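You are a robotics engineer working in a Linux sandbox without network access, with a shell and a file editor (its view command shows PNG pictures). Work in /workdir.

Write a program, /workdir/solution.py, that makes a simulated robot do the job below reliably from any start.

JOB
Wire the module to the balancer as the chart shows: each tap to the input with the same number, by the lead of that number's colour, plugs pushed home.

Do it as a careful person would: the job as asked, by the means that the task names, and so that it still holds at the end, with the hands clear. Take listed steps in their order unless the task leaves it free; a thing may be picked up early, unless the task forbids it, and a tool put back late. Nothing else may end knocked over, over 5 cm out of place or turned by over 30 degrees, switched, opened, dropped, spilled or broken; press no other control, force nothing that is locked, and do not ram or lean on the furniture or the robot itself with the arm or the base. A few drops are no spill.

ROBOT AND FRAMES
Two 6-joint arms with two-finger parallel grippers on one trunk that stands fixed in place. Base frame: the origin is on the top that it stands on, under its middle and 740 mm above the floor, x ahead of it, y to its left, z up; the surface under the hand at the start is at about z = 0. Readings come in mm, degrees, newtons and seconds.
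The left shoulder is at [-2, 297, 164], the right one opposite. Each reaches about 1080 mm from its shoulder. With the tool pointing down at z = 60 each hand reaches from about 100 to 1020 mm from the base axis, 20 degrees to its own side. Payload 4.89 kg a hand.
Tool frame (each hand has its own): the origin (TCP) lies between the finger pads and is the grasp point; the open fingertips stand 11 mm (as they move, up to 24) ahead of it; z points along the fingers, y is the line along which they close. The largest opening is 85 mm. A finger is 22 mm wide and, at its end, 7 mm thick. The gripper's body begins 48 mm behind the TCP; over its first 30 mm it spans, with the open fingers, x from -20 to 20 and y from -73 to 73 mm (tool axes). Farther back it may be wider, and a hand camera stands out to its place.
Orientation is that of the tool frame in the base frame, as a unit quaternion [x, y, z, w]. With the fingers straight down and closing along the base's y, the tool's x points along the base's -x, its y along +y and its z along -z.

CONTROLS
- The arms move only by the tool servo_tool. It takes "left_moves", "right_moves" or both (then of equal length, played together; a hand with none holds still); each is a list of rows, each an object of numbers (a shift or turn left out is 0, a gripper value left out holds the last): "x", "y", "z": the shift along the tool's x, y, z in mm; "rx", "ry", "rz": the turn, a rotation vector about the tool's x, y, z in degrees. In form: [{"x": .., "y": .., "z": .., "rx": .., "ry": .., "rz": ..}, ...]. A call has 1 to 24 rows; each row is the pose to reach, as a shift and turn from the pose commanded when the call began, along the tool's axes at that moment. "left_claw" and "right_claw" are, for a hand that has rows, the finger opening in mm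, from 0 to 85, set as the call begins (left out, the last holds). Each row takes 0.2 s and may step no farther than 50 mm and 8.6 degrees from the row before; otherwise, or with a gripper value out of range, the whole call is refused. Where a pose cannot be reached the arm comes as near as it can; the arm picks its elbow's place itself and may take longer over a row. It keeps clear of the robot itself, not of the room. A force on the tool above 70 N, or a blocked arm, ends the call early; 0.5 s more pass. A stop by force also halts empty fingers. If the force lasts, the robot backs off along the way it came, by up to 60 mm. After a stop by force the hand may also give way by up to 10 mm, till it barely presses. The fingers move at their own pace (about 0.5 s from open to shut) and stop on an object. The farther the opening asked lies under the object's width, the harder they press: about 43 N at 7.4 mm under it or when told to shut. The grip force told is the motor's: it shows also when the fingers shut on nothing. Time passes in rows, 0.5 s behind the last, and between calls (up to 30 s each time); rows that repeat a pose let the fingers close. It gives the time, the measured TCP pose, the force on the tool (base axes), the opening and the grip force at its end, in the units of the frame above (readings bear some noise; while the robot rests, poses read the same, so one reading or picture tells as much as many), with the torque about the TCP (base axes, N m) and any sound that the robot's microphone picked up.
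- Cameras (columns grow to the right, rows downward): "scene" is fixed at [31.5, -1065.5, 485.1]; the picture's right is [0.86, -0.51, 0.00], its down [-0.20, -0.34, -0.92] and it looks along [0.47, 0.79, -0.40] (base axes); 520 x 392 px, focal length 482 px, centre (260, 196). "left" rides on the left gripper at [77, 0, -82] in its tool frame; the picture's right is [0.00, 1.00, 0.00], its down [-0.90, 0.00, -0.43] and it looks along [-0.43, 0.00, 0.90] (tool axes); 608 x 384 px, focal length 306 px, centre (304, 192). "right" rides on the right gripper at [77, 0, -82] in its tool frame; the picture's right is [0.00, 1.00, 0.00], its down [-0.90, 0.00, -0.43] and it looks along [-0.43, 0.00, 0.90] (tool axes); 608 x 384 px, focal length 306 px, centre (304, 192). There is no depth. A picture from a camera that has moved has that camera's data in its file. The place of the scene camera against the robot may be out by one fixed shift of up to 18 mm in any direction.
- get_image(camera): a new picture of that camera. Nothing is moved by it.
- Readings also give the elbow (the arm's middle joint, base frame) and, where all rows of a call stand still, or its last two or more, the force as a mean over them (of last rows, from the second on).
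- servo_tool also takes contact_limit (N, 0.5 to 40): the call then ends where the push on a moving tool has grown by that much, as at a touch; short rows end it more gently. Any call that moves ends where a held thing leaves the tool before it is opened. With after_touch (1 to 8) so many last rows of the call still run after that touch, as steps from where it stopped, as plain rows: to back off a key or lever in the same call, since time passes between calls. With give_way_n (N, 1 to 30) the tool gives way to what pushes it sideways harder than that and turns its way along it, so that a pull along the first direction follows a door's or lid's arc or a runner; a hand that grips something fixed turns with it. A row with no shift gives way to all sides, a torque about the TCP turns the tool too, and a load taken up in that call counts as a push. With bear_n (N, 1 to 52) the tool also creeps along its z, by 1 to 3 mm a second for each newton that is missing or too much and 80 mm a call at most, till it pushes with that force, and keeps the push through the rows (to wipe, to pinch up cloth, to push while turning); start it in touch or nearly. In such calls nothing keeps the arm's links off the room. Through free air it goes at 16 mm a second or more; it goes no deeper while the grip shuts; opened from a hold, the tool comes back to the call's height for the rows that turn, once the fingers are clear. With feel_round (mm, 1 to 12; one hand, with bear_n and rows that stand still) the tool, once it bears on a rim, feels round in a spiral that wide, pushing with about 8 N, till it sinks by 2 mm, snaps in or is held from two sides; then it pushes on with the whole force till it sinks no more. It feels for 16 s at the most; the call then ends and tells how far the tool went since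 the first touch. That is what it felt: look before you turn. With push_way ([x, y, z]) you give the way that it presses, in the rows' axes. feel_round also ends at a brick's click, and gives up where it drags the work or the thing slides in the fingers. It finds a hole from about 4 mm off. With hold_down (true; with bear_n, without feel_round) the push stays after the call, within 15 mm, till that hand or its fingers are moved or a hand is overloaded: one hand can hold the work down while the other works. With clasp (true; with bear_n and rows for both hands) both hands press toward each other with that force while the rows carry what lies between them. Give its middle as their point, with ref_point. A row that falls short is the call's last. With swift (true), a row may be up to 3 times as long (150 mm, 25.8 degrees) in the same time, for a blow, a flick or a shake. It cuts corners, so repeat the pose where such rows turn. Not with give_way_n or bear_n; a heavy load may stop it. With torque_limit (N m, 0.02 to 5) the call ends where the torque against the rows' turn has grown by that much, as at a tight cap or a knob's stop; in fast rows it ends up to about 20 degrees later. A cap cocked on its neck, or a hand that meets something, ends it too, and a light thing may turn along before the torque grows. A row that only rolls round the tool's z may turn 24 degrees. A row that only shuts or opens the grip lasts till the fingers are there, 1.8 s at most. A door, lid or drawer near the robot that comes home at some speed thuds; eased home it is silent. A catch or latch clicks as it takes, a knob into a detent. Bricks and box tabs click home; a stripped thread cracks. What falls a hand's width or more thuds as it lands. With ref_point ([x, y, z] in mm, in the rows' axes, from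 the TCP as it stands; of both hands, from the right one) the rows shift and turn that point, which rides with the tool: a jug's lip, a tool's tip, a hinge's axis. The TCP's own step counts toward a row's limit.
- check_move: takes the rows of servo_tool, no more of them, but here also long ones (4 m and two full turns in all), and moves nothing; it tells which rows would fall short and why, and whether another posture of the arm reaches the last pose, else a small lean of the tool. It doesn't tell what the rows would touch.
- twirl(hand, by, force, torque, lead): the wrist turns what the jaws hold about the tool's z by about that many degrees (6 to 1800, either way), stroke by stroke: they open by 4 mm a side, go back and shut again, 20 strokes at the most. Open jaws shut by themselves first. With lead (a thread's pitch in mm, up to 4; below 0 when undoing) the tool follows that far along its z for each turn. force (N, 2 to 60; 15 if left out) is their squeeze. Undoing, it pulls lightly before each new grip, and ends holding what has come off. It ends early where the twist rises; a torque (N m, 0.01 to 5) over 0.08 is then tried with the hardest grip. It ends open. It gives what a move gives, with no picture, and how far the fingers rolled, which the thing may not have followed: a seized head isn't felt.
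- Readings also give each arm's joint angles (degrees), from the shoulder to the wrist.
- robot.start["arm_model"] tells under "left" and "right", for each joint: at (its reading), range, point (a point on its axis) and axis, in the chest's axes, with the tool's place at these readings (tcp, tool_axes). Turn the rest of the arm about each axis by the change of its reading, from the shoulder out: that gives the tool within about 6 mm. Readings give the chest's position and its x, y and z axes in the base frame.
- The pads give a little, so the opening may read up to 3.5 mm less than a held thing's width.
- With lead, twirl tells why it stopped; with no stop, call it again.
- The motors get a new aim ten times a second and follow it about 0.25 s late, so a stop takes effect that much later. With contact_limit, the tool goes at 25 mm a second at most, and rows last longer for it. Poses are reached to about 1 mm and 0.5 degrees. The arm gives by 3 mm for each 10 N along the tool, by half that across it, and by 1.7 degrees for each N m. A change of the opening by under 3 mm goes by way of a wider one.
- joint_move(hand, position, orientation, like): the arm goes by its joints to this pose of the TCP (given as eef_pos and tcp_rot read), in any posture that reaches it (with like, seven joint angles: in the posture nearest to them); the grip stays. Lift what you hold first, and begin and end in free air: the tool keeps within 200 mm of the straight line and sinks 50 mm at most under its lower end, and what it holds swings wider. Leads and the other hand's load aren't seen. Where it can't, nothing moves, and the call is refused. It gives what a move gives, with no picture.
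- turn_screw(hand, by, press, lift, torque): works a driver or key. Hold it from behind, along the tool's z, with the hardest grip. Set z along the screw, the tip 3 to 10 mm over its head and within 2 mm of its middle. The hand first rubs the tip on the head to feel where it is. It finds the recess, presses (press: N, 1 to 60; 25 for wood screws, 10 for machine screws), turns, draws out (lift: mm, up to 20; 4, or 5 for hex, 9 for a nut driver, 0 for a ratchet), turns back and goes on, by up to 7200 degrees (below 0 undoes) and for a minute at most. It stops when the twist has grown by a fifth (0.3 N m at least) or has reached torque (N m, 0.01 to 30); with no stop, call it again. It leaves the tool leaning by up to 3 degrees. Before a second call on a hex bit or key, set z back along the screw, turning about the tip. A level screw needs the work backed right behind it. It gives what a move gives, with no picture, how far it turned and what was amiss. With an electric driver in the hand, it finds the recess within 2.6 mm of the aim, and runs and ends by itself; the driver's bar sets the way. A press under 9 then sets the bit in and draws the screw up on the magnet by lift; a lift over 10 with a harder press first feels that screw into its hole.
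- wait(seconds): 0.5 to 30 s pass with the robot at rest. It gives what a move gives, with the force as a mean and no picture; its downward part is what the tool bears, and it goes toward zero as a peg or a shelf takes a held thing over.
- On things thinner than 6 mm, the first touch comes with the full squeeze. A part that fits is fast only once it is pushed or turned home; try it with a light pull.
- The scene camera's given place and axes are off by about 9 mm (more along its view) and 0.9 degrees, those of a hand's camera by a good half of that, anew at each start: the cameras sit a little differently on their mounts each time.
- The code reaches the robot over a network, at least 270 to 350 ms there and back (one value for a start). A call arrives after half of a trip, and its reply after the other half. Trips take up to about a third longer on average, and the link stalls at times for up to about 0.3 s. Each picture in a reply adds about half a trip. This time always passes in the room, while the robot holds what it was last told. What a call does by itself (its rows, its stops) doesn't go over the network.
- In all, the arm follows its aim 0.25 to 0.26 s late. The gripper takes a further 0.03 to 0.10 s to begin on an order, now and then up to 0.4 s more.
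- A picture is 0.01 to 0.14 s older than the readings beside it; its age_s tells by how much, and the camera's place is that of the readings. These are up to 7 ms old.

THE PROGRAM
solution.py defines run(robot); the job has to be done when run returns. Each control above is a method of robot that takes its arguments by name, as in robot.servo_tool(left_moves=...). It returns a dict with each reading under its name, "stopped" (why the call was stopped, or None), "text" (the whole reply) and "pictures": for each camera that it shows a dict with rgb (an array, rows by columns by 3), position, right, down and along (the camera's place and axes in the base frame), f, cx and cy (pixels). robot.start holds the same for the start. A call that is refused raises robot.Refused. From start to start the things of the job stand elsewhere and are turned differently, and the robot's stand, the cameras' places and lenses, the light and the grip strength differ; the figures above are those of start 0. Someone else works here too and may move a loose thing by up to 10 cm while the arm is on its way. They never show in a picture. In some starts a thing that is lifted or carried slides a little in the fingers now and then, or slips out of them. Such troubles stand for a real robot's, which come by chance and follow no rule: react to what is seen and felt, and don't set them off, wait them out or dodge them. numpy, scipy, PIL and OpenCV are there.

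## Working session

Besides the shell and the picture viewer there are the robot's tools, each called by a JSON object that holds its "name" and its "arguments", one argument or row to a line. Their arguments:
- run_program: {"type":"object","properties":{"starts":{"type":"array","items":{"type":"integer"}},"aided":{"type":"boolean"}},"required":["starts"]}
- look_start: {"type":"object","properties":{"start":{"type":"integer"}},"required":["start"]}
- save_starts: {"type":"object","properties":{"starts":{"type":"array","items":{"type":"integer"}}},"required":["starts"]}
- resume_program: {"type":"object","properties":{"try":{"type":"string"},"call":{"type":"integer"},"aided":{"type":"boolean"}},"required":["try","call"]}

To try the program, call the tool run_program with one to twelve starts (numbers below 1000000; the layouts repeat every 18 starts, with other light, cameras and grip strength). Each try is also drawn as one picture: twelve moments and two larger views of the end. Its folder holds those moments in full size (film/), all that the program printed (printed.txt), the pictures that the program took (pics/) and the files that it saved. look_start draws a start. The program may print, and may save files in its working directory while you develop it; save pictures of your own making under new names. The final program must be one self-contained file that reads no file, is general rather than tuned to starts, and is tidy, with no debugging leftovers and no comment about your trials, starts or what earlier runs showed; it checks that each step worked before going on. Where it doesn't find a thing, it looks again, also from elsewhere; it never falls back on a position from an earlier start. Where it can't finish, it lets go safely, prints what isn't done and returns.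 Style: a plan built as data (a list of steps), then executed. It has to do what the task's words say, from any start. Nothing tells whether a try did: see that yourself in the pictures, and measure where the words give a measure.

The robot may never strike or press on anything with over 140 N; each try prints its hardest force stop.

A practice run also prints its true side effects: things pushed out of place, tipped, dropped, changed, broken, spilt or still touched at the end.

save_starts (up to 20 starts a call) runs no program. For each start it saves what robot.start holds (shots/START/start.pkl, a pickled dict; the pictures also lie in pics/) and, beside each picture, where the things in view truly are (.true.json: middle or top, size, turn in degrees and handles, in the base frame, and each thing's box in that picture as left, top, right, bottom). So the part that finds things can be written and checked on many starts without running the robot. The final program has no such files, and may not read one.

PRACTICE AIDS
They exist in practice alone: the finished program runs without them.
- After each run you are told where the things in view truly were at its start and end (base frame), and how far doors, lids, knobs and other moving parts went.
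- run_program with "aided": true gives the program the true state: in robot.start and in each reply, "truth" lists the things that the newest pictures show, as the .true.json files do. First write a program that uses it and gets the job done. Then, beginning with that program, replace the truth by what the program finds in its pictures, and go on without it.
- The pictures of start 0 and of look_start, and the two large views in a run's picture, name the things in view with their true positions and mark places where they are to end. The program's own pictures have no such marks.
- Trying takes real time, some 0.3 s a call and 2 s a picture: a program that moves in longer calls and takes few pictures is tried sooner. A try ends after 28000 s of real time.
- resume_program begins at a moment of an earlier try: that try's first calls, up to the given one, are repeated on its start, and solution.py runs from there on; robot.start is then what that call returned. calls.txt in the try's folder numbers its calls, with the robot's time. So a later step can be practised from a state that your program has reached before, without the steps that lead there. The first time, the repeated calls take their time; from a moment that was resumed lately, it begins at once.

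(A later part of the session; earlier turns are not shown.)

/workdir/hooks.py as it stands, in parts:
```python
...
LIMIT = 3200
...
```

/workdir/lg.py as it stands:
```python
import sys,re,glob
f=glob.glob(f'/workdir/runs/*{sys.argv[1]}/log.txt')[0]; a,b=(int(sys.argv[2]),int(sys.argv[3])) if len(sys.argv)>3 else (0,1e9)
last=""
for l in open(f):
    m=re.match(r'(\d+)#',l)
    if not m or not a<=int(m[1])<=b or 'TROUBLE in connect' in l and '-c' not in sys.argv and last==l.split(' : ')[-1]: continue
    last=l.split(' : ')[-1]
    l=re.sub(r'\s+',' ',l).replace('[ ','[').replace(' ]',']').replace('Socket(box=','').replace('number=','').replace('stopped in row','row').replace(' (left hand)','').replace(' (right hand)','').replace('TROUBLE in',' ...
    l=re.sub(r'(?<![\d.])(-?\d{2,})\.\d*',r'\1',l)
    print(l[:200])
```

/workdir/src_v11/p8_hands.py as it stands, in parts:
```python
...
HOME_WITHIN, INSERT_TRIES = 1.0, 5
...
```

```bash
cd /workdir; F='noway|study|light|connect $|!! |lift|hand_over|receive|gauge True|held .* pin| free $|locate|leant'; for a in "55 1860 2500" "56 2690 3200" "57 1100 1560" "57 2230 3200" "59 1050 1400" "59 2420 2810"; do set -- $a; echo "== $1"; python3 lg.py 034_start$1 $2 $3 | grep -v -E "$F" | sed -E 's/\[[0-9, ]+\] \[/[/; s/ anchor.*//; s/ wound.*//; s/ te .*//; s/#[0-9]+//; s/PRINT wire lead .://; s/ merit//; s/ open [0-9]+//; s/ lead 0\.[0-9]+//' | cut -c1-110; done
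```

```text
== 55
1869 . l [234 -128 105] F [-0.4, 0.7, 1.3] w 12 row 6: LIMIT 
1876 . l [224 -128 88] F [0.4, 0.6, 1.4] w 12 heard: snap row 8: LIMIT 
1876 pushed 0.4 snap 1 F 1.4 boot -54 winding -40 view 
1887 module True [-0.7 1.1 0.] 
1896 fit green [392 -328 17] q 0.92 pin z -0.53 boot z 0.24 root -1.92 
1896 seize ends right 2.89 slant 46
1914 . r [382 -312 44] F [-0.3, 3.1, -3.1] w 31 row 7: LIMIT 
1915 comes up False w 31 
1915 work_free [-16 8.5 7.3] [0. 0. 1.] 0 True 31 F [-2.6 5.6 2.] 
1922 . r [427 -320 76] F [-0.1, -0.5, -0.1] w 22 heard: thud row 9: the held thing left the tool 
1922 comes up False w 22 
1941 fit green [345 -196 5.5] q 0.92 pin z 0.01 boot z 0.06 root 77 
1941 seize lead right -11 slant 0.0
1954 shut right view 206 
1957  the fingers shut to 0.1 mm 
1962 module True [1.1 -0.7 0.] 
1971 fit green [393 -331 20] q 0.89 pin z -0.62 boot z 0.1 root -1.53 
1971 seize sides right 10 slant 34
1985 shut right sides 16 view 212 
1988 . r [388 -336 35] F [0.1, -0.4, 0.1] w 26 right hand out of reach, approached as far as the arm can: row 
1990  the fingers shut to 16 mm 
2005 fit green [345 -196 5.3] q 0.9 pin z 0.02 boot z 0.01 root 77 
2005 seize pin left -3.32 slant 12
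2021 . l [313 -205 36] F [-3.4, -0.6, 1.7] w 16 row 5: LIMIT 
2062 insert module, 5) 
2083 held green top [220, 221] q 0.6 tip [-0.6 -0.5 0.2] deg 1.96 
2094 . r [402 -142 149] F [0.6, 0.6, 0.8] w 12 row 7: LIMIT 
2106 . r [410 -143 131] F [0.2, -0.3, 0.7] w 12 heard: snap row 8: LIMIT 
2106 pushed 0.0 snap 1 F 0.7 boot -127 winding -31 view 
2125 fit green [393 -331 21] q 0.88 pin z -0.61 boot z 0.1 root -1.44 
2125 seize sides right 12 slant 34
2139 shut right sides 18 view 227 
2143  the fingers shut to 18 mm 
2159 fit green [393 -330 21] q 0.91 pin z -0.62 boot z 0.07 root -1.6 
2159 seize sides right 13 slant 33
2174 shut right sides 16 view 233 
2178  the fingers shut to 16 mm 
2192 fit green [393 -330 21] q 0.9 pin z -0.63 boot z 0.06 root -1.59 
2192 seize sides right 12 slant 51
2210 . r [385 -343 38] F [0.6, -0.3, -3.9] w 12 row 5: LIMIT 
2211 comes up False w 12 
2211 work_free [-14 9.2 6.9] [0.9 0. 0.4] 0 True 12 F [-6.2 1. 7.5] 
2215 . r [392 -344 38] F [-10, -3.0, -0.6] w 12 row 11: LIMIT 
2216 comes up False w 12 
2234 fit green [393 -331 19] q 0.91 pin z -0.57 boot z 0.08 root -1.84 
2234 seize ends left -0.71 slant 50
2261 comes up False w 32 
2261 work_free [-16 7.7 8.9] [0. 0. 1.] 90 True 32 F [-3.8 3. 2.4] 
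2271 . l [416 -319 90] F [0.1, 0.2, -0.1] w 21 row 12: the held thing left the tool 
2271 comes up False w 21 
2292 fit green [395 -326 31] q 0.85 pin z -0.72 boot z -0.42 root -0.25 
2292 seize sides left 12 slant 40
2314 . l [384 -329 42] F [0.8, -3.0, -1.5] w 13 row 4: LIMIT 
2315 comes up False w 13 
2315 work_free [-19 4.6 7.5] [-0.7 -0. 0.7] 0 True 13 F [5.7 -3.6 -2.4] 
2322 . l [371 -323 67] F [-0.1, -0.3, -0.5] w 4.4 row 15: the held thing left the tool 
2322 comes up False w 4.4 
2345 fit green [394 -323 30] q 0.93 pin z -0.37 boot z -0.44 root -0.85 
2345 seize length right 14 slant 21
2365 . r [388 -335 48] F [1.9, -0.9, -5.6] w 50 row 6: LIMIT 
2366 comes up False w 50 
2366 work_free [-16 2.9 7.5] [0.7 0. 0.7] 0 True 50 F [-2.1 -1.1 0.2] 
2373 . r [430 -324 60] F [0.4, 0.0, -0.1] w 40 heard: thud row 8: the held thing left the tool 
2373 comes up False w 40 
2398 fit yellow [210 -310 39] q 0.55 pin z -1.0 boot z 0.02 root 8.1
2398 seize top left 3.5 slant 1.1
2418 insert module, 4) 
2440 held yellow top [259, 260] q 0.76 tip [-0.1 0.8 -1.1] deg 1.55
2451 . l [404 -111 149] F [-0.3, -0.7, -0.3] w 12 row 5: LIMIT 
2459 . l [412 -114 131] F [0.8, 0.9, 1.5] w 12 heard: snap row 8: LIMIT 
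2459 pushed 0.4 snap 1 F 1.5 boot -127 winding -60 view 
2470 module False [0. 0. 0.] 
2470 find_module_again 
2474 label 263 [0. 0. 0.5] 
2485 fit yellow [484 -362 6.6] q 0.74 pin z 0.02 boot z -0.0 root 28
2485 seize lead right -5.46 slant 0.0
2500 put_down [532 -323 3.] 
== 56
2698 . r [594 -421 63] F [-5.0, 5.0, 2.1] w 2.1 row 10: LIMIT 
2717 fit green [582 -467 6.9] q 0.83 pin z 0.01 boot z 0.11 root 85
2717 seize pin right 2.48 slant 0.0
2728 . r [612 -473 24] F [-1.8, 0.0, 0.3] w 17 row 5: LIMIT 
2763 insert balancer, 5) 
2787 held green top [302, 303] q 0.38 tip [2.8 0.2 -1.9] deg 2.56 
2797 . l [286 -247 106] F [1.0, -0.7, 1.9] w 13 row 6: LIMIT 
2805 . l [275 -246 88] F [-1.6, 0.8, 1.1] w 12 heard: snap row 8: LIMIT 
2805 pushed 0.41 snap 1 F 1.1 boot -40 winding -37 view 
2831 fit yellow [228 -471 14] q 0.71 pin z -0.21 boot z 0.16 root -7.08
2831 seize lead right -6.66 slant 0.0
2847 . r [293 -464 64] F [-3.7, -1.2, -2.6] w 2.1 row 5: LIMIT 
2847 put_down [335 -508 3.] 
2848 . r [292 -463 64] F [-3.4, -0.4, -3.8] w 2.1 row 1: LIMIT 
2848  the plug does not come up 
2848 give_up 
2867 fit yellow [228 -471 13] q 0.73 pin z -0.2 boot z 0.1 root -7.21
2867 seize lead right -8.19 slant 0.0
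2881 . r [273 -467 64] F [0.5, -0.5, -1.8] w 2.6 row 4: LIMIT 
2881 put_down [335 -508 3.] 
2883 . r [272 -466 65] F [-1.6, -0.4, -3.8] w 2.6 row 1: LIMIT 
2883  the plug does not come up 
2883 give_up 
2902 fit yellow [529 -431 6.3] q 0.78 pin z 0.03 boot z 0.04 root 44
2902 seize length right 18 slant 1.0
2919 comes up True w 50 
2919 put_down [571 -476 3.] 
2927 . r [569 -468 101] F [-6.8, 0.0, -1.6] w 50 row 5: LIMIT 
2927 put_down [571 -476 3.] 
2936  the right hand was stopped on its way 
2952 fit yellow [568 -453 16] q 0.7 pin z 0.84 boot z -0.55 root 84
2952 seize lead right -7.4 slant 0.0
2964 put_down [607 -524 3.] 
2967 . r [537 -468 91] F [-4.2, -0.3, -0.7] w 1.5 row 2: LIMIT 
2967 put_down [607 -524 3.] 
2969 . r [533 -467 109] F [-5.1, -0.1, -0.8] w 1.5 row 1: LIMIT 
2969  the right hand was stopped on its way 
2969 give_up 
2990 fit yellow [563 -466 6.2] q 0.72 pin z 0.01 boot z 0.05 root 79
2990 seize pin right 2.55 slant 0.0
3035 shut left top 25 view 331 
3046 shut left top 15 view 332 
3077 insert balancer, 4) 
3106 held yellow top [336, 337] q 0.25 tip [-0.6 0.7 -0.3] deg 1.68
3117 . l [287 -216 107] F [1.5, 0.5, 0.5] w 12 row 6: LIMIT 
3125 . l [276 -216 90] F [-1.0, 1.1, 3.3] w 12 heard: snap row 8: LIMIT 
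3125 pushed 0.6 snap 1 F 3.3 boot -55 winding 46 view 
3148 fit yellow [229 -472 14] q 0.84 pin z -0.45 boot z 0.15 root -7.53
3148 seize ends right 3.71 slant 26
3154 . r [233 -512 102] F [0.1, 0.1, -1.2] w 40 right hand out of reach, approached as far as the arm can: row
3155 . r [230 -509 104] F [0.8, 0.1, -0.6] w 40 right hand out of reach, approached as far as the arm can: row
3156 . r [230 -509 104] F [0.1, 0.7, -0.1] w 40 right hand out of reach, approached as far as the arm can: row
3156  the right hand finds no clear way 
3173 fit yellow [229 -471 14] q 0.87 pin z -0.38 boot z 0.12 root -7.44
3173 seize ends right 4.06 slant 22
3178 . r [232 -508 97] F [1.2, 0.2, 0.1] w 39 right hand out of reach, approached as far as the arm can: row 1
3180 . r [230 -507 105] F [-0.6, 0.4, 0.9] w 39 right hand out of reach, approached as far as the arm can: row
3181 . r [230 -507 105] F [0.2, -0.4, -0.3] w 39 right hand out of reach, approached as far as the arm can: ro
3181  the right hand finds no clear way 
3194 fit yellow [228 -472 14] q 0.89 pin z -0.43 boot z 0.13 root -7.32
3194 seize ends right 3.9 slant 25
3199 . r [233 -516 95] F [0.3, 0.3, -0.6] w 39 right hand out of reach, approached as far as the arm can: row 
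== 57
1102 module False [0. 0. 0.] 
1102 find_module_again 
1105 label 117 [0. 0. 0.] 
1119 fit orange [519 251 7.6] q 0.89 pin z 0.05 boot z 0.34 root 16
1119 seize pin left 2.53 slant 0.0
1161 insert balancer, 3) 
1190 held orange top [123, 124] q 0.41 tip [0.8 -0.3 -1.] deg 0.45
1205 . r [284 16 104] F [0.3, -0.4, 0.5] w 12 row 6: LIMIT 
1213 . r [275 16 85] F [0.7, 1.3, -2.3] w 12 heard: snap row 8: LIMIT 
1213 pushed -1.4 snap 1 F -2.3 boot 55 winding 55 view 
1231 fit white [450 -326 9.7] q 0.8 pin z 0.11 boot z 0.31 root -6.02 
1231 seize length right 18 slant 6.14
1246 . r [442 -320 28] F [-0.8, -0.9, -0.8] w 50 row 5: LIMIT 
1247 comes up False w 50 
1247 work_free [-11 -38 5.4] [0. 0. 1.] 0 True 50 F [-1.2 -4.9 5.4] 
1254 . r [469 -317 65] F [0.0, -2.1, 1.2] w 40 row 8: the held thing left the tool 
1254 comes up False w 40 
1272 fit white [457 -327 33] q 0.6 pin z 0.13 boot z -0.87 root -3.87 
1276 fit white [457 -327 34] q 0.68 pin z 0.13 boot z -0.87 root -3.6 
1281 fit white [457 -327 33] q 0.73 pin z 0.13 boot z -0.88 root -3.97 
1281 seize length right 17 slant 14
1301 . r [450 -319 54] F [0.2, -1.6, -5.7] w 50 row 5: LIMIT 
1302 comes up False w 50 
1302 work_free [-14 -38 7.5] [0.9 0. 0.4] 0 True 50 F [2.5 -1.2 -3.5] 
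1309 . r [505 -316 52] F [0.2, -1.7, 1.7] w 40 row 8: the held thing left the tool 
1309 comes up False w 40 
1326 fit white [475 -327 36] q 0.68 pin z 0.05 boot z -0.95 root -2.87 
1330 fit white [475 -328 37] q 0.62 pin z 0.04 boot z -0.94 root -2.56 
1334 fit white [475 -328 37] q 0.59 pin z 0.05 boot z -0.96 root -2.95 
1334 seize sides right 20 slant 7.96
1350 . r [475 -332 52] F [-3.5, 1.2, -1.4] w 13 row 4: LIMIT 
1351 comes up False w 13 
1351 work_free [-12 -39 6.1] [0.9 0. 0.4] 0 False 13 F [-9. 2.4 2.2] 
1355 . r [511 -334 66] F [-0.2, -0.5, 0.3] w 4.8 row 18: the held thing left the tool 
1355 comes up False w 4.8 
1394 fit white [169 -230 6.6] q 0.74 pin z 0.01 boot z -0.02 root 62 
1394 seize pin right -2.46 slant 18
1441 insert balancer, 7) 
1464 held white top [151, 152] q 0.3 tip [1.6 0.6 0.2] deg 2.55 
1474 . l [287 -107 104] F [-0.5, 0.5, 0.7] w 12 row 6: LIMIT 
1482 . l [275 -108 86] F [-0.3, 0.3, 1.4] w 12 heard: snap row 7: LIMIT 
1482 pushed -0.5 snap 1 F 1.4 boot -54 winding -6 view 
1503 fit white [487 -328 35] q 0.58 pin z 0.06 boot z -0.89 root -2.88 
1503 seize length right 18 slant 1.84
1521 . r [487 -319 53] F [0.8, -1.3, -4.4] w 49 row 5: LIMIT 
1522 comes up False w 49 
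1522 work_free [-0.7 -39 7.8] [0. 0. 1.] 0 True 49 F [-0.7 -3.7 1.5] 
1528 . r [479 -316 69] F [0.5, -0.8, 0.3] w 40 row 9: the held thing left the tool 
1528 comes up False w 40 
1547 fit white [483 -326 39] q 0.61 pin z -0.01 boot z -0.97 root -1.39 
1547 seize length right 18 slant 0.32
== 57
2242 fit green [244 -147 6.6] q 0.88 pin z 0.04 boot z -0.1 root 31
2242 seize pin left 2.12 slant 0.0
2284 insert balancer, 5) 
2303 held green top [232, 233] q 0.64 tip [0.8 0.5 -0.4] deg 2.34 
2316 . r [285 -46 104] F [-0.5, 1.0, -0.1] w 12 row 7: LIMIT 
2323 . r [275 -46 86] F [-0.4, -0.1, -0.2] w 12 heard: snap row 8: LIMIT 
2323 pushed -0.6 snap 1 F -0.2 boot -54 winding -54 view 
2343 fit yellow [227 -248 11] q 0.76 pin z 0.27 boot z 0.17 root -0.26
2343 seize length right 11 slant 15
2366 . r [220 -251 41] F [0.9, 1.1, -2.0] w 50 row 8: LIMIT 
2367 comes up False w 49 
2367 work_free [-17 17 6.] [0. 0. 1.] 0 True 49 F [-3. -4.3 3.3] 
2374 . r [252 -262 63] F [0.3, -0.3, 0.0] w 39 heard: thud row 7: the held thing left the tool 
2374 comes up False w 39 
2396 fit yellow [223 -253 21] q 0.8 pin z 0.22 boot z -0.15 root -0.48
2396 seize length right 18 slant 12
2424 . r [223 -257 47] F [3.2, 0.8, -5.2] w 50 row 7: LIMIT 
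2425 comes up False w 50 
2425 work_free [-18 18 11] [0.9 0. 0.4] 0 True 50 F [2.5 2.3 5.2] 
2429 . r [229 -256 44] F [-2.3, 1.2, 0.4] w 40 row 10: the held thing left the tool 
2429 comes up False w 40 
2446 fit yellow [521 -221 11] q 0.61 pin z -0.3 boot z -0.07 root 37
2446 seize ends right -12 slant 21
2461 . r [533 -215 34] F [2.0, 0.9, 5.5] w 22 heard: thud 
2461 shut right ends 22 view 249 
2465  the fingers shut to 22 mm 
2482 fit yellow [515 -221 10] q 0.61 pin z -0.26 boot z -0.11 root 32
2482 seize ends right -13 slant 19
2495 . r [530 -219 34] F [0.1, -2.2, 2.3] w 32 row 3: LIMIT 
2496 . r [530 -221 33] F [0.3, -0.2, -0.6] w 32 row 1: the held thing left the tool 
2496 comes up False w 32 
2496 work_free [20 72 0.6] [0. 0. 1.] 0 True 32 F [0.3 -0.2 -0.6] 
2507 comes up True w 32 
2507 put_down [404 -255 3.] 
2520 . r [399 -261 39] F [0.0, 0.0, -0.4] w 32 row 14: LIMIT 
2539 fit yellow [402 -263 12] q 0.78 pin z -0.34 boot z -0.01 root 61
2539 seize lead right -6.57 slant 0.0
2553 put_down [340 -275 3.] 
2584 fit yellow [344 -282 10] q 0.69 pin z -0.27 boot z -0.06 root 50
2584 seize body right -5.89 slant 3.24
2599 put_down [344 -355 3.] 
2631 fit yellow [333 -362 10] q 0.79 pin z -0.29 boot z -0.09 root 37
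2631 seize lead right -6.7 slant 0.0
2646 put_down [368 -215 3.] 
2679 fit yellow [365 -226 6.7] q 0.72 pin z 0.01 boot z -0.23 root 65
2679 seize pin right -10 slant 12
2692 . r [362 -259 28] F [0.5, 0.5, 2.7] w 10 row 1: LIMIT 
2693 shut right pin 0.0 view 275 
2697  the fingers shut to 0.0 mm 
2714 fit yellow [367 -226 6.5] q 0.76 pin z 0.03 boot z -0.1 root 67
2714 seize pin right -13 slant 11
2730 . r [351 -254 29] F [-0.7, 0.1, 3.2] w 11 row 5: LIMIT 
2736 shut right pin 0.2 view 281 
2742  the fingers shut to 0.2 mm 
2770 fit yellow [221 -252 22] q 0.75 pin z 0.26 boot z -0.23 root 2.01
2770 seize pin right 2.63 slant 14
2790 . r [220 -278 74] F [0.1, 0.4, 0.2] w 0.1 heard: thud row 5: the held thing left the tool 
2790  the plug slipped in the right hand 
2790 give_up 
2808 fit yellow [368 -225 7.1] q 0.73 pin z 0.01 boot z -0.33 root 68
2808 seize lead right -6.57 slant 0.0
2826 shut right view 292 
2829  the fingers shut to 0.1 mm 
2848 fit yellow [222 -265 22] q 0.76 pin z -0.18 boot z -0.15 root -0.14
2848  its plug cannot be taken where it lies 
2871 fit yellow [368 -224 6.4] q 0.76 pin z 0.03 boot z -0.07 root 67
2871  its plug cannot be taken where it lies 
2897 fit yellow [222 -265 22] q 0.76 pin z -0.19 boot z -0.15 root -0.13
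2897 seize lead right -7.01 slant 0.0
2915 shut right view 308 
2919  the fingers shut to 0.1 mm 
2919 find_module_again 
2921 label 309 [0. 0. 0.] 
2931 . l [276 110 110] F [-0.2, -0.7, 1.7] w 0.0 row 10: LIMIT 
2932 press balancer, 0) -0.08 
2938 . l [276 78 110] F [-0.5, 0.6, 1.9] w 0.0 row 10: LIMIT 
2940 press balancer, 1) -0.08 
2946 . l [276 46 110] F [-0.6, 0.0, 2.0] w 0.0 row 10: LIMIT 
2948 press balancer, 2) -0.08 
2955 . l [276 16 111] F [0.6, 0.1, 1.6] w 0.0 row 10: LIMIT 
2957 press balancer, 3) 0.02 
2967 . r [277 -48 110] F [-0.5, -0.2, 1.9] w 0.0 row 10: LIMIT 
2968 press balancer, 5) 0.18 
2974 . r [275 -77 111] F [0.4, -0.6, -0.1] w 0.0 row 10: LIMIT 
2976 press balancer, 6) 0.38 
2982 . r [276 -107 113] F [0.5, -0.1, 4.2] w 0.0 row 10: the force on the tool passed its limit at 70 N (the r
2987 . r [263 -108 110] F [0.2, -0.7, 2.8] w 0.0 row 10: LIMIT 
2988 press balancer, 7) 0.28 
2999 . l [458 108 155] F [-0.5, -0.6, 2.4] w 0.0 row 10: LIMIT 
3000 press module, 0) -0.08 
3008 . l [459 76 155] F [0.5, 0.1, 1.2] w 0.0 row 10: LIMIT 
3009 press module, 1) -0.08 
3017 . l [460 47 155] F [-0.5, -0.5, 1.2] w 0.0 row 10: LIMIT 
3018 press module, 2) -0.08 
3028 . l [458 15 156] F [-0.4, -0.2, 1.1] w 0.0 row 10: LIMIT 
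3029 press module, 3) 0.02 
3044 . r [459 -46 155] F [-0.1, -0.3, 1.9] w 0.0 row 10: LIMIT 
3045 press module, 5) 0.18 
3052 . r [460 -78 155] F [0.0, 0.0, 1.2] w 0.0 row 10: LIMIT 
3053 press module, 6) 0.28 
3060 . r [460 -110 156] F [0.1, 0.2, 1.6] w 0.0 row 10: LIMIT 
3061 press module, 7) 0.38 
3087 fit yellow [222 -265 23] q 0.76 pin z -0.19 boot z -0.14 root -0.16
3087 seize lead right -7.15 slant 0.0
3108 tow [368 -224 6.4] 
3109 . r [290 -248 68] F [-1.5, -1.3, -0.8] w 2.7 row 1: LIMIT 
3109 put_down [392 -315 3.] 
3111 . r [289 -248 70] F [-2.8, -1.2, -3.6] w 2.7 row 1: LIMIT 
3111  the right hand was stopped on its way 
3111 give_up 
3132 fit yellow [221 -265 21] q 0.72 pin z -0.29 boot z -0.07 root -0.04
3132 seize lead right -5.64 slant 0.0
3150 . r [261 -257 55] F [0.4, 1.2, -0.9] w 2.7 row 3: LIMIT 
3150 put_down [392 -315 3.] 
3152 . r [261 -257 55] F [0.3, 1.7, -1.3] w 2.7 row 1: LIMIT 
3152  the plug does not come up 
3152 give_up 
3173 fit yellow [222 -264 19] q 0.69 pin z -0.03 boot z 0.06 root -0.59
3176 fit yellow [221 -264 19] q 0.71 pin z -0.05 boot z -0.05 root -0.05
3179 fit yellow [221 -264 19] q 0.77 pin z -0.04 boot z -0.09 root -0.07
3179  its plug cannot be taken where it lies 
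== 59
1076 fit white [177 -262 13] q 0.63 pin z 0.36 boot z 0.13 root -2.47 
1088 fit white [177 -262 12] q 0.68 pin z 0.37 boot z 0.14 root -2.67 
1088 seize length right -2.89 slant 21
1104 . r [171 -262 30] F [-0.1, -1.3, 1.9] w 58 row 5: LIMIT 
1107 . r [170 -263 38] F [-1.2, 1.2, -2.9] w 50 row 7: LIMIT 
1108 comes up False w 50 
1108 work_free [-15 -43 8.8] [0.9 0. 0.4] 0 False 50 F [-3.5 0.3 2.9] 
1111 . r [175 -264 35] F [-4.0, 1.8, -1.9] w 50 row 11: LIMIT 
1112 comes up False w 50 
1141 fit white [177 -262 12] q 0.69 pin z 0.38 boot z 0.12 root -2.64 
1144 fit white [177 -262 12] q 0.71 pin z 0.38 boot z 0.13 root -2.6 
1144 seize ends left -11 slant 22
1159 . l [172 -252 43] F [-0.2, 3.5, -4.3] w 32 row 7: LIMIT 
1160 comes up False w 32 
1160 work_free [-15 -42 10] [0. 0. 1.] 0 True 32 F [-1.6 3.9 5.5] 
1167 . l [211 -264 67] F [0.7, -0.2, 0.4] w 22 heard: thud row 7: the held thing left the tool 
1167 comes up False w 22 
1202 fit white [177 -262 12] q 0.78 pin z 0.38 boot z 0.13 root -2.59 
1202 seize ends right -1.31 slant 22
1222 . r [172 -250 43] F [1.1, 3.1, 0.5] w 22 row 6: LIMIT 
1222 comes up False w 22 
1251 fit white [177 -262 13] q 0.79 pin z 0.38 boot z 0.13 root -2.67 
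1251 seize length right -2.68 slant 22
1270 . r [170 -262 40] F [1.4, 2.3, -4.2] w 50 row 7: LIMIT 
1270 comes up False w 50 
1270 work_free [-15 -42 8.6] [0. 0. 1.] 90 True 50 F [1.5 3.8 1.9] 
1280 . r [189 -262 67] F [0.2, 0.5, 0.4] w 40 row 9: the held thing left the tool 
1280 comes up False w 40 
1310 fit white [177 -263 17] q 0.6 pin z 0.94 boot z -0.34 root -4.28 
1310 seize sides left 2.63 slant 1.92
1329 . l [175 -263 46] F [0.6, 0.3, 0.4] w 25 row 3: LIMIT 
1331  the fingers met something on the way in 
1363 fit white [177 -263 17] q 0.68 pin z 0.94 boot z -0.34 root -4.38 
1363 seize sides left -0.05 slant 48
1378 . l [164 -259 37] F [-0.3, 0.7, -4.0] w 13 row 4: LIMIT 
1379 comes up False w 13 
1379 work_free [-12 -38 6.6] [0.7 0. 0.7] 0 True 13 F [-2.2 0.6 -1.4] 
1387 . l [236 -266 72] F [-0.4, -0.5, -0.4] w 3.6 row 12: the held thing left the tool 
1387 comes up False w 3.6 
== 59
2434 . r [418 -17 155] F [-0.2, -0.1, 1.6] w 0.0 row 11: LIMIT 
2435 press module, 5) 0.69 
2442 . r [419 -49 156] F [-0.4, -0.4, 1.8] w 0.0 row 10: LIMIT 
2443 press module, 6) 0.89 
2450 . r [419 -79 155] F [-1.0, -0.2, 1.6] w 0.0 row 10: LIMIT 
2451 press module, 7) 0.79 
2464 module False [0. 0. 0.] 
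2464 find_module_again 
2467 label 223 [0. 0. 0.] 
2480 fit white [179 -261 16] q 0.55 pin z 1.0 boot z -0.05 root -0.2 
2480 seize lead right -6.76 slant 0.0
2499 . r [224 -234 70] F [-1.6, -1.6, -2.2] w 1.7 row 4: LIMIT 
2499 put_down [285 -251 3.] 
2501 . r [224 -235 70] F [-1.2, -3.3, -2.8] w 1.7 row 1: LIMIT 
2501  the plug does not come up 
2501 give_up 
2509 module False [0. 0. 0.] 
2509 find_module_again 
2512 label 229 [1. -0. 0.] 
2524 fit white [178 -261 15] q 0.46 pin z 1.0 boot z -0.09 root -1.86 
2527 fit white [179 -261 16] q 0.51 pin z 1.0 boot z -0.05 root -0.58 
2527 seize lead right -6.64 slant 0.0
2548 . r [224 -237 70] F [-1.5, -2.2, -3.4] w 2.0 row 5: LIMIT 
2548 put_down [285 -251 3.] 
2550 . r [223 -238 72] F [-2.2, -2.9, -5.3] w 2.0 row 1: LIMIT 
2550  the plug does not come up 
2550 give_up 
2559 module False [0. 0. 0.] 
2559 find_module_again 
2562 label 236 [0. 0. 0.5] 
2574 fit white [178 -260 15] q 0.44 pin z 1.0 boot z -0.08 root -1.87 
2577 fit white [179 -261 16] q 0.49 pin z 1.0 boot z -0.05 root -0.63 
2581 fit white [179 -261 16] q 0.52 pin z 1.0 boot z -0.05 root -0.54 
2581 seize lead right -7.47 slant 0.0
2600 . r [232 -227 77] F [-2.3, -2.4, -1.6] w 1.6 row 5: LIMIT 
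2600 put_down [285 -251 3.] 
2602 . r [231 -228 78] F [-2.9, -3.2, -4.1] w 1.6 row 1: LIMIT 
2602  the plug does not come up 
2602 give_up 
2611 module False [0. 0. 0.] 
2611 find_module_again 
2613 label 244 [0. 1. 0.] 
2625 fit white [178 -260 15] q 0.48 pin z 1.0 boot z -0.09 root -1.85 
2628 fit white [179 -261 16] q 0.54 pin z 1.0 boot z -0.05 root -0.63 
2628  its plug cannot be taken where it lies 
2640 module False [0. 0. 0.] 
2640 find_module_again 
2643 label 251 [1. -0. 0.5] 
2654 fit white [178 -260 15] q 0.44 pin z 1.0 boot z -0.09 root -1.64 
2658 fit white [179 -261 16] q 0.49 pin z 1.0 boot z -0.06 root -0.73 
2661 fit white [179 -261 16] q 0.53 pin z 1.0 boot z -0.05 root -0.49 
2661 seize lead right -7.23 slant 0.0
2679 . r [230 -228 77] F [-1.1, -1.0, -2.5] w 2.2 row 5: LIMIT 
2679 put_down [285 -251 3.] 
2680 . r [229 -229 78] F [-1.6, -2.4, -3.4] w 2.2 row 1: LIMIT 
2680  the plug does not come up 
2680 give_up 
2690 module False [0. 0. 0.] 
2690 find_module_again 
2693 label 259 [0. 0. -0.5] 
2706 fit white [179 -261 16] q 0.6 pin z 1.0 boot z -0.05 root -0.14 
2706 seize lead right -9.04 slant 0.0
2725 put_down [285 -251 3.] 
2727 . r [245 -204 91] F [-2.4, -2.5, -3.6] w 1.5 row 1: LIMIT 
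2727 put_down [285 -251 3.] 
2728 . r [245 -205 92] F [-1.9, -3.3, -4.2] w 1.5 row 1: LIMIT 
2728  the right hand was stopped on its way 
2728 give_up 
2738 module False [0. 0. 0.] 
2738 find_module_again 
2740 label 265 [1. 1. 0.] 
2753 fit white [179 -261 16] q 0.58 pin z 1.0 boot z -0.06 root -0.58 
2753 seize lead right -8.51 slant 0.0
2774 . r [240 -209 84] F [-1.6, -2.8, -2.7] w 2.0 row 4: LIMIT 
2774 put_down [285 -251 3.] 
2776 . r [239 -211 87] F [-3.4, -4.4, -4.2] w 2.0 row 1: LIMIT 
2776  the plug does not come up 
2776 give_up 
2786 module False [0. 0. 0.] 
2786 find_module_again 
2788 label 271 [1. -0. 0.] 
2800 fit white [179 -261 16] q 0.44 pin z 1.0 boot z -0.05 root -0.44 
2803 fit white [179 -261 16] q 0.51 pin z 1.0 boot z -0.05 root -0.51 
2803  its plug cannot be taken where it lies 
```

```bash
cd /workdir
cat > sl.sh <<'E'
F='noway|study|light|connect $|!! |lift|hand_over|receive|gauge|held .* (pin|top)| free $|locate|leant|press|row [0-9]+: LIMIT|module|label|comes up False'
python3 lg.py $1 $2 $3 | grep -v -E "$F" | sed -E 's/\[[0-9, ]+\] \[/[/; s/ anchor.*//; s/ wound.*//; s/ te .*//; s/#[0-9]+//; s/PRINT wire lead .://; s/ merit//; s/ open [0-9]+//; s/ lead 0\.[0-9]+//; s/the held thing left the tool/SLIP/' | cut -c1-110
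E
sh sl.sh 034_start55 2700 3035 | head -20; echo; sh sl.sh 034_start57 1545 1600; echo; grep -n "locate" runs/034_start69/log.txt | awk '{print $1, $4}' | sed 's/^[0-9]*://; s/#[0-9]*//' | tr '\n' ' '; sh sl.sh 034_start69 1130 1670
```

```text
2816 fit green [392 -321 24] q 0.93 pin z -0.18 boot z -0.04 root -0.91 
2816 seize length right 10 slant 15
2836 comes up True w 50 
2836 put_down [336 -339 3.] 
2869 fit green [330 -341 5.9] q 0.85 pin z 0.0 boot z 0.02 root 59 
2869 seize pin right 3.46 slant 0.0
2921 insert balancer, 5) 
2959 pushed 0.31 snap 1 F 1.9 boot -54 winding -41 view 
3035 PRINT All eight leads are wired. 
3035 cpu 247 MB 270 

1547 fit white [483 -326 39] q 0.61 pin z -0.01 boot z -0.97 root -1.39 
1547 seize length right 18 slant 0.32
1570 work_free [-4.2 -40 9.3] [-0.9 -0. 0.4] 0 True 50 F [1.3 2.3 -0.9] 
1573 . r [457 -319 48] F [-0.5, -0.6, 0.4] w 40 row 11: SLIP 
1591 fit white [476 -373 18] q 0.73 pin z 0.89 boot z 0.23 root 5.58 
1591 seize lead right -8.45 slant 0.0

42 black 148 black 195 black 267 black 392 black 584 black 654 black 702 black 820 brown 924 brown 979 brown 1024 brown 1114 red 1167 red 1211 red 1271 red 1383 red 1434 red 1487 red 1546 red 1592 red 1639 orange 1693 orange 1741 orange 1852 orange 1943 white 1993 white 2108 white 2182 blue 2265 blue 2381 green 2520 green 2623 yellow 2702 yellow 2762 yellow 3010 red 3059 red 3116 red 3161 red 1141 fit red [224 228 14] q 0.92 pin z 0.2 boot z 0.06 root 0.1
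1141 seize length right -5.38 slant 16
1156 work_free [-18 -66 7.5] [0. 0. 1.] 0 True 50 F [-5.9 -0.4 0.8] 
1164 . r [250 212 71] F [0.8, -0.4, 0.2] w 40 row 11: SLIP 
1183 fit red [499 179 21] q 0.97 pin z -0.07 boot z -0.01 root -1.02
1183 seize length left 18 slant 2.01
1200 work_free [13 -80 10] [0.9 0. 0.4] 0 True 49 F [2.6 2.8 -4.9] 
1208 . l [523 202 56] F [0.1, 0.7, -0.5] w 40 row 13: SLIP 
1226 fit red [502 180 24] q 0.94 pin z -0.17 boot z -0.13 root -0.5
1226 seize length left 17 slant 5.08
1243 work_free [15 -81 10] [0.9 0. 0.4] 0 False 49 F [1.6 0.6 6.4] 
1248 comes up True w 49 
1248 put_down [402 268 3.] 
1284 fit red [442 284 6.7] q 0.9 pin z -0.0 boot z 0.27 root 22
1284 seize pin right -2.94 slant 13
1364 . r [-38 111 255] F [-0.7, 0.1, 0.4] w 85 right hand out of reach, approached as far as the arm can: row 
1381 pushed 0.0 snap 1 F 1.3 boot 122 winding 45 view 
1402 fit red [225 229 24] q 0.88 pin z 0.49 boot z -0.44 root -0.18
1402 seize sides left 18 slant 48
1424 work_free [-18 -65 6.7] [0. 0. 1.] 0 True 13 F [0.1 1.1 0.8] 
1431 . l [241 208 76] F [0.1, -0.2, 0.3] w 3.8 heard: thud row 15: SLIP 
1453 fit red [229 227 32] q 0.89 pin z 0.23 boot z -0.82 root 2.01
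1453 seize sides left 21 slant 38
1477 work_free [-22 -66 6.9] [0.9 0. 0.4] 0 True 13 F [5.9 -2.1 -3.9] 
1505 fit red [229 227 32] q 0.87 pin z 0.19 boot z -0.73 root -0.31
1508 fit red [229 227 31] q 0.9 pin z 0.21 boot z -0.79 root 0.96
1512 fit red [229 227 32] q 0.92 pin z 0.21 boot z -0.78 root 0.84
1512 seize sides left 18 slant 42
1533 work_free [-20 -66 6.1] [0. 0. 1.] 90 True 12 F [4.9 -2.9 -2.6] 
1543 . l [244 215 81] F [0.2, -0.5, 0.5] w 4.1 row 17: SLIP 
1562 fit red [227 218 35] q 0.89 pin z 0.18 boot z -0.88 root -1.01
1562 seize sides left 19 slant 25
1582 work_free [-18 -67 8.8] [-0.7 -0. 0.7] 0 True 12 F [1. 3.4 -3.8] 
1589 . l [208 210 66] F [0.6, -0.3, -0.9] w 4.6 row 11: SLIP 
1608 fit red [225 218 34] q 0.87 pin z 0.18 boot z -0.83 root -0.96
1608 seize sides right 20 slant 33
1627 work_free [-17 -66 8.8] [0.7 0. 0.7] 0 True 13 F [-1.6 3.6 -3.] 
1636 . r [280 223 74] F [0.0, -0.5, 0.4] w 4.3 row 14: SLIP 
1663 fit orange [191 275 7.1] q 0.63 pin z 0.02 boot z 1.0 root 47
1663 seize lead right -6.47 slant 0.0
```

```bash
cd /workdir
sed -n 118,192p src/p1_body.py; sed -n 216,290p src/p1_body.py
```

```text
    def hit(self, eye, rays, swell=0.0):
        """How many ray lengths from the eye each ray meets the box (infinite if never), and on which face."""
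        start, rays = (eye - self.T[:3, 3]) @ self.T[:3, :3], rays @ self.T[:3, :3] + 1e-9
        middle, spread = -start / rays, (self.half + swell) / np.abs(rays)
        enter, leave = (middle - spread).max(axis=-1), (middle + spread).min(axis=-1)
        return np.where((enter < leave) & (enter > 0), enter, np.inf), (middle - spread).argmax(axis=-1)


def box_gap(beyond):
    """Signed distance from a box, given how far a point is beyond its faces along each axis."""
    return np.linalg.norm(np.maximum(beyond, 0), axis=-1) + np.minimum(beyond.max(axis=-1), 0)


# ---------------------------------------------------------------- the robot's body

SHOULDER = np.array([60.0, -420.0, 164.0])
UPPER_ARM, FOREARM, WRIST_ASIDE, WRIST_OUT, TOOL_LENGTH = 425.0, 392.0, 134.0, 100.0, 242.0
JOINT_LOW = np.array([-165, -90, 12, -60, 14, -172])
JOINT_HIGH = np.array([165, 105, 158, 265, 166, 172])
LINK_RADII = np.array([80, 68, 64, 50, 48, 48, 48, 50, 62, 62, 44, 42, 42, 42, 44, 44, 44, 44, 44, 42, 42])
FOOT_BALLS = 2
JOINT_SWEEP = np.array([10.0, 10.0, 7.0, 5.0, 4.5, 2.0])


def solve_arm(hand, poses):
    """Joint angles, how far they are within the arm's limits, and the middles of balls that cover its links."""
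    poses = np.asarray(poses).reshape(-1, 4, 4)
    mirror = np.array([1.0, -SIDE[hand], 1.0])
    x, z, p = (poses[:, :3, k] * mirror for k in (0, 2, 3))
    wrist = p - TOOL_LENGTH * z - SHOULDER
    radius = np.hypot(wrist[:, 0], wrist[:, 1])
    q1 = np.arctan2(wrist[:, 1], wrist[:, 0]) - np.arcsin(np.minimum(WRIST_ASIDE / radius, 1))
    out = np.column_stack([np.cos(q1), np.sin(q1), 0 * q1])
    aside = np.cross(UP, out)
    n = unit(np.cross(z, aside))
    end = wrist - WRIST_OUT * n - WRIST_ASIDE * aside
    far, high = dots(end, out), end[:, 2]
    bend = (far ** 2 + high ** 2 - UPPER_ARM ** 2 - FOREARM ** 2) / (2 * UPPER_ARM * FOREARM)
    q3 = np.arccos(np.clip(bend, -1, 1))
    q2 = np.arctan2(far, high) - np.arctan2(FOREARM * np.sin(q3), UPPER_ARM + FOREARM * np.cos(q3))
    q4 = q2 + q3 + np.arctan2(n[:, 2], dots(n, out))
    q5 = np.arccos(np.clip(dots(z, aside), -1, 1))
    q6 = np.arctan2(dots(np.cross(-n, x), z), dots(-n, x))
    q = np.degrees(np.column_stack([q1, q2, q3, q4, q5, q6]))
    slack = np.minimum(radius - WRIST_ASIDE - 25, 10 * np.minimum(q - JOINT_LOW, JOINT_HIGH - q).min(axis=1))
    elbow = UPPER_ARM * (np.sin(q2)[:, None] * out + np.cos(q2)[:, None] * UP)
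    balls = [0 * out - 110 * UP, 0 * out]
    balls += [138 * aside + t * elbow for t in np.linspace(0, 1, 7)]
    balls += [elbow + t * (end - elbow) for t in np.linspace(0, 1, 6)]
    balls += [end - 20 * aside, end + 70 * aside, wrist - 115 * n, wrist - 15 * z, wrist + 40 * z, wrist + 85 * z]
    return q, slack, (np.stack(balls, axis=1) + SHOULDER) * mirror


def place_tool(hand, joints):
    """The poses of the tool at these joint angles."""
    q1, q2, q3, q4, q5, q6 = np.radians(joints).T[..., None]
    out = np.hstack([np.cos(q1), np.sin(q1), 0 * q1])
    aside = np.cross(UP, out)
    n = np.cos(q4 - q2 - q3) * out + np.sin(q4 - q2 - q3) * UP
    z = np.cos(q5) * aside + np.sin(q5) * np.cross(aside, n)
    x = -np.cos(q6) * n - np.sin(q6) * np.cross(z, n)
    end = sum(length * (np.sin(q) * out + np.cos(q) * UP) for length, q in ((UPPER_ARM, q2), (FOREARM, q2 + q3)))
    p = SHOULDER + end + WRIST_OUT * n + WRIST_ASIDE * aside + TOOL_LENGTH * z
    x, z, p = (v * [1, -SIDE[hand], 1] for v in (x, z, p))
    poses = np.tile(np.eye(4), (len(p), 1, 1))
    poses[:, :3] = np.stack([x, np.cross(z, x), z, p], axis=2)
    return poses


def wrist_yaw(hand, poses):
    """How far the joints turn the tool about the vertical, whole turns included."""
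    joints = solve_arm(hand, poses)[0]
    return SIDE[hand] * (joints[:, 5] - joints[:, 0])

COARSE_BALLS = np.r_[0:FINGER_BALLS:4, FINGER_BALLS:len(hand_balls(0))]


def finger_blocks(opening):
    """Middles and sizes of the blocks that make up the finger on the tool's +y side."""
    h, tip = opening / 2, fingertip(opening)
    spans = np.array([[[-11, h, tip - 38], [11, h + 6.5, tip]], [[-8, h, tip - 42], [8, h + 13, tip - 6]],
                      [[-15, h, tip - 62], [15, h + 33, tip - 42]], [[-20, -20, -150], [20, 70, tip - 62]]])
    return zip(spans.mean(axis=1), spans[:, 1] - spans[:, 0])


def hand_gap(points, opening):
    """Distance of points (tool frame) from the fingers and their linkage."""
    folded = np.concatenate([np.abs(points[..., :2]), points[..., 2:]], axis=-1)
    return np.min([box_gap(np.abs(folded - middle) - size / 2) for middle, size in finger_blocks(opening)], axis=0)


Posture = namedtuple("Posture", "joints slack links hand radii")


def posture(hand, poses, opening):
    poses = np.asarray(poses).reshape(-1, 4, 4)
    joints, slack, links = solve_arm(hand, poses)
    balls = hand_balls(round(opening))
    placed = balls[:, :3] @ poses[:, :3, :3].transpose(0, 2, 1) + poses[:, None, :3, 3]
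    return Posture(joints, slack, links, placed, balls[:, 3])


def ball_gap(a, radii_a, b, radii_b):
    """For each pose, the least distance between two sets of balls."""
    squares = dots(a, a)[:, :, None] + dots(b, b)[:, None, :] - 2 * a @ b.transpose(0, 2, 1)
    return (np.sqrt(np.maximum(squares, 0)) - radii_a[:, None] - radii_b).min(axis=(1, 2))


MAST = np.array([[10, 0, 35, 70], [-50, 0, 90, 60]] + [[-80 - 22 * k, 0, 160 + 70 * k, 45] for k in range(10)], float)


def self_gap(a):
    """How far the hand and wrist are from their own arm and from the mast, beyond what they must keep."""
    ends = np.concatenate([a.hand[:, 3::6], a.hand[:, -7:], a.links[:, -6:]], axis=1)
    radii = np.concatenate([a.radii[3::6], a.radii[-7:], LINK_RADII[-6:]])
    own = ball_gap(ends, radii, a.links[:, :7], LINK_RADII[:7]) - 22
    forearm = ball_gap(a.hand[:, -7:], a.radii[-7:], a.links[:, 9:14], LINK_RADII[9:14]) - 12
    body = np.concatenate([ends, a.links[:, FOOT_BALLS:-6]], axis=1)
    mast = ball_gap(body, np.concatenate([radii, LINK_RADII[FOOT_BALLS:-6]]), MAST[None, :, :3], MAST[:, 3]) - 15
    return np.minimum(np.minimum(own, forearm), mast)


def hands_gap(a, b):
    """How far two hands are from each other, beyond what they must keep; fingers may meet."""
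    n = FINGER_BALLS
    return np.minimum(ball_gap(a.hand[:, n:], a.radii[n:], b.hand, b.radii),
                      ball_gap(a.hand[:, :n], a.radii[:n], b.hand[:, n:], b.radii[n:])) - 6


def arms_gap(a, b):
    """How far two arms are from each other, beyond what they must keep."""
    return np.min([hands_gap(a, b), ball_gap(a.links, LINK_RADII, b.links, LINK_RADII) - 30,
                   ball_gap(a.links, LINK_RADII, b.hand[:, COARSE_BALLS], b.radii[COARSE_BALLS]) - 25,
                   ball_gap(a.hand[:, COARSE_BALLS], a.radii[COARSE_BALLS], b.links, LINK_RADII) - 25], axis=0)


def room_gap(a, solids, margin):
    """How far an arm is from the bench and the solids, beyond the margin (links keep more)."""
    middles = np.concatenate([a.hand, a.links[:, FOOT_BALLS + 1:]], axis=1)
    radii = np.concatenate([a.radii, LINK_RADII[FOOT_BALLS + 1:] + 15])
    radii = radii + np.reshape(margin, (-1, 1)) * (np.arange(len(radii)) < len(a.radii))
    gap = (middles[..., 2] - radii).min(axis=1)
    for solid in solids:
        gap = np.minimum(gap, (solid.gap(middles) - radii).min(axis=1))
    return gap
```

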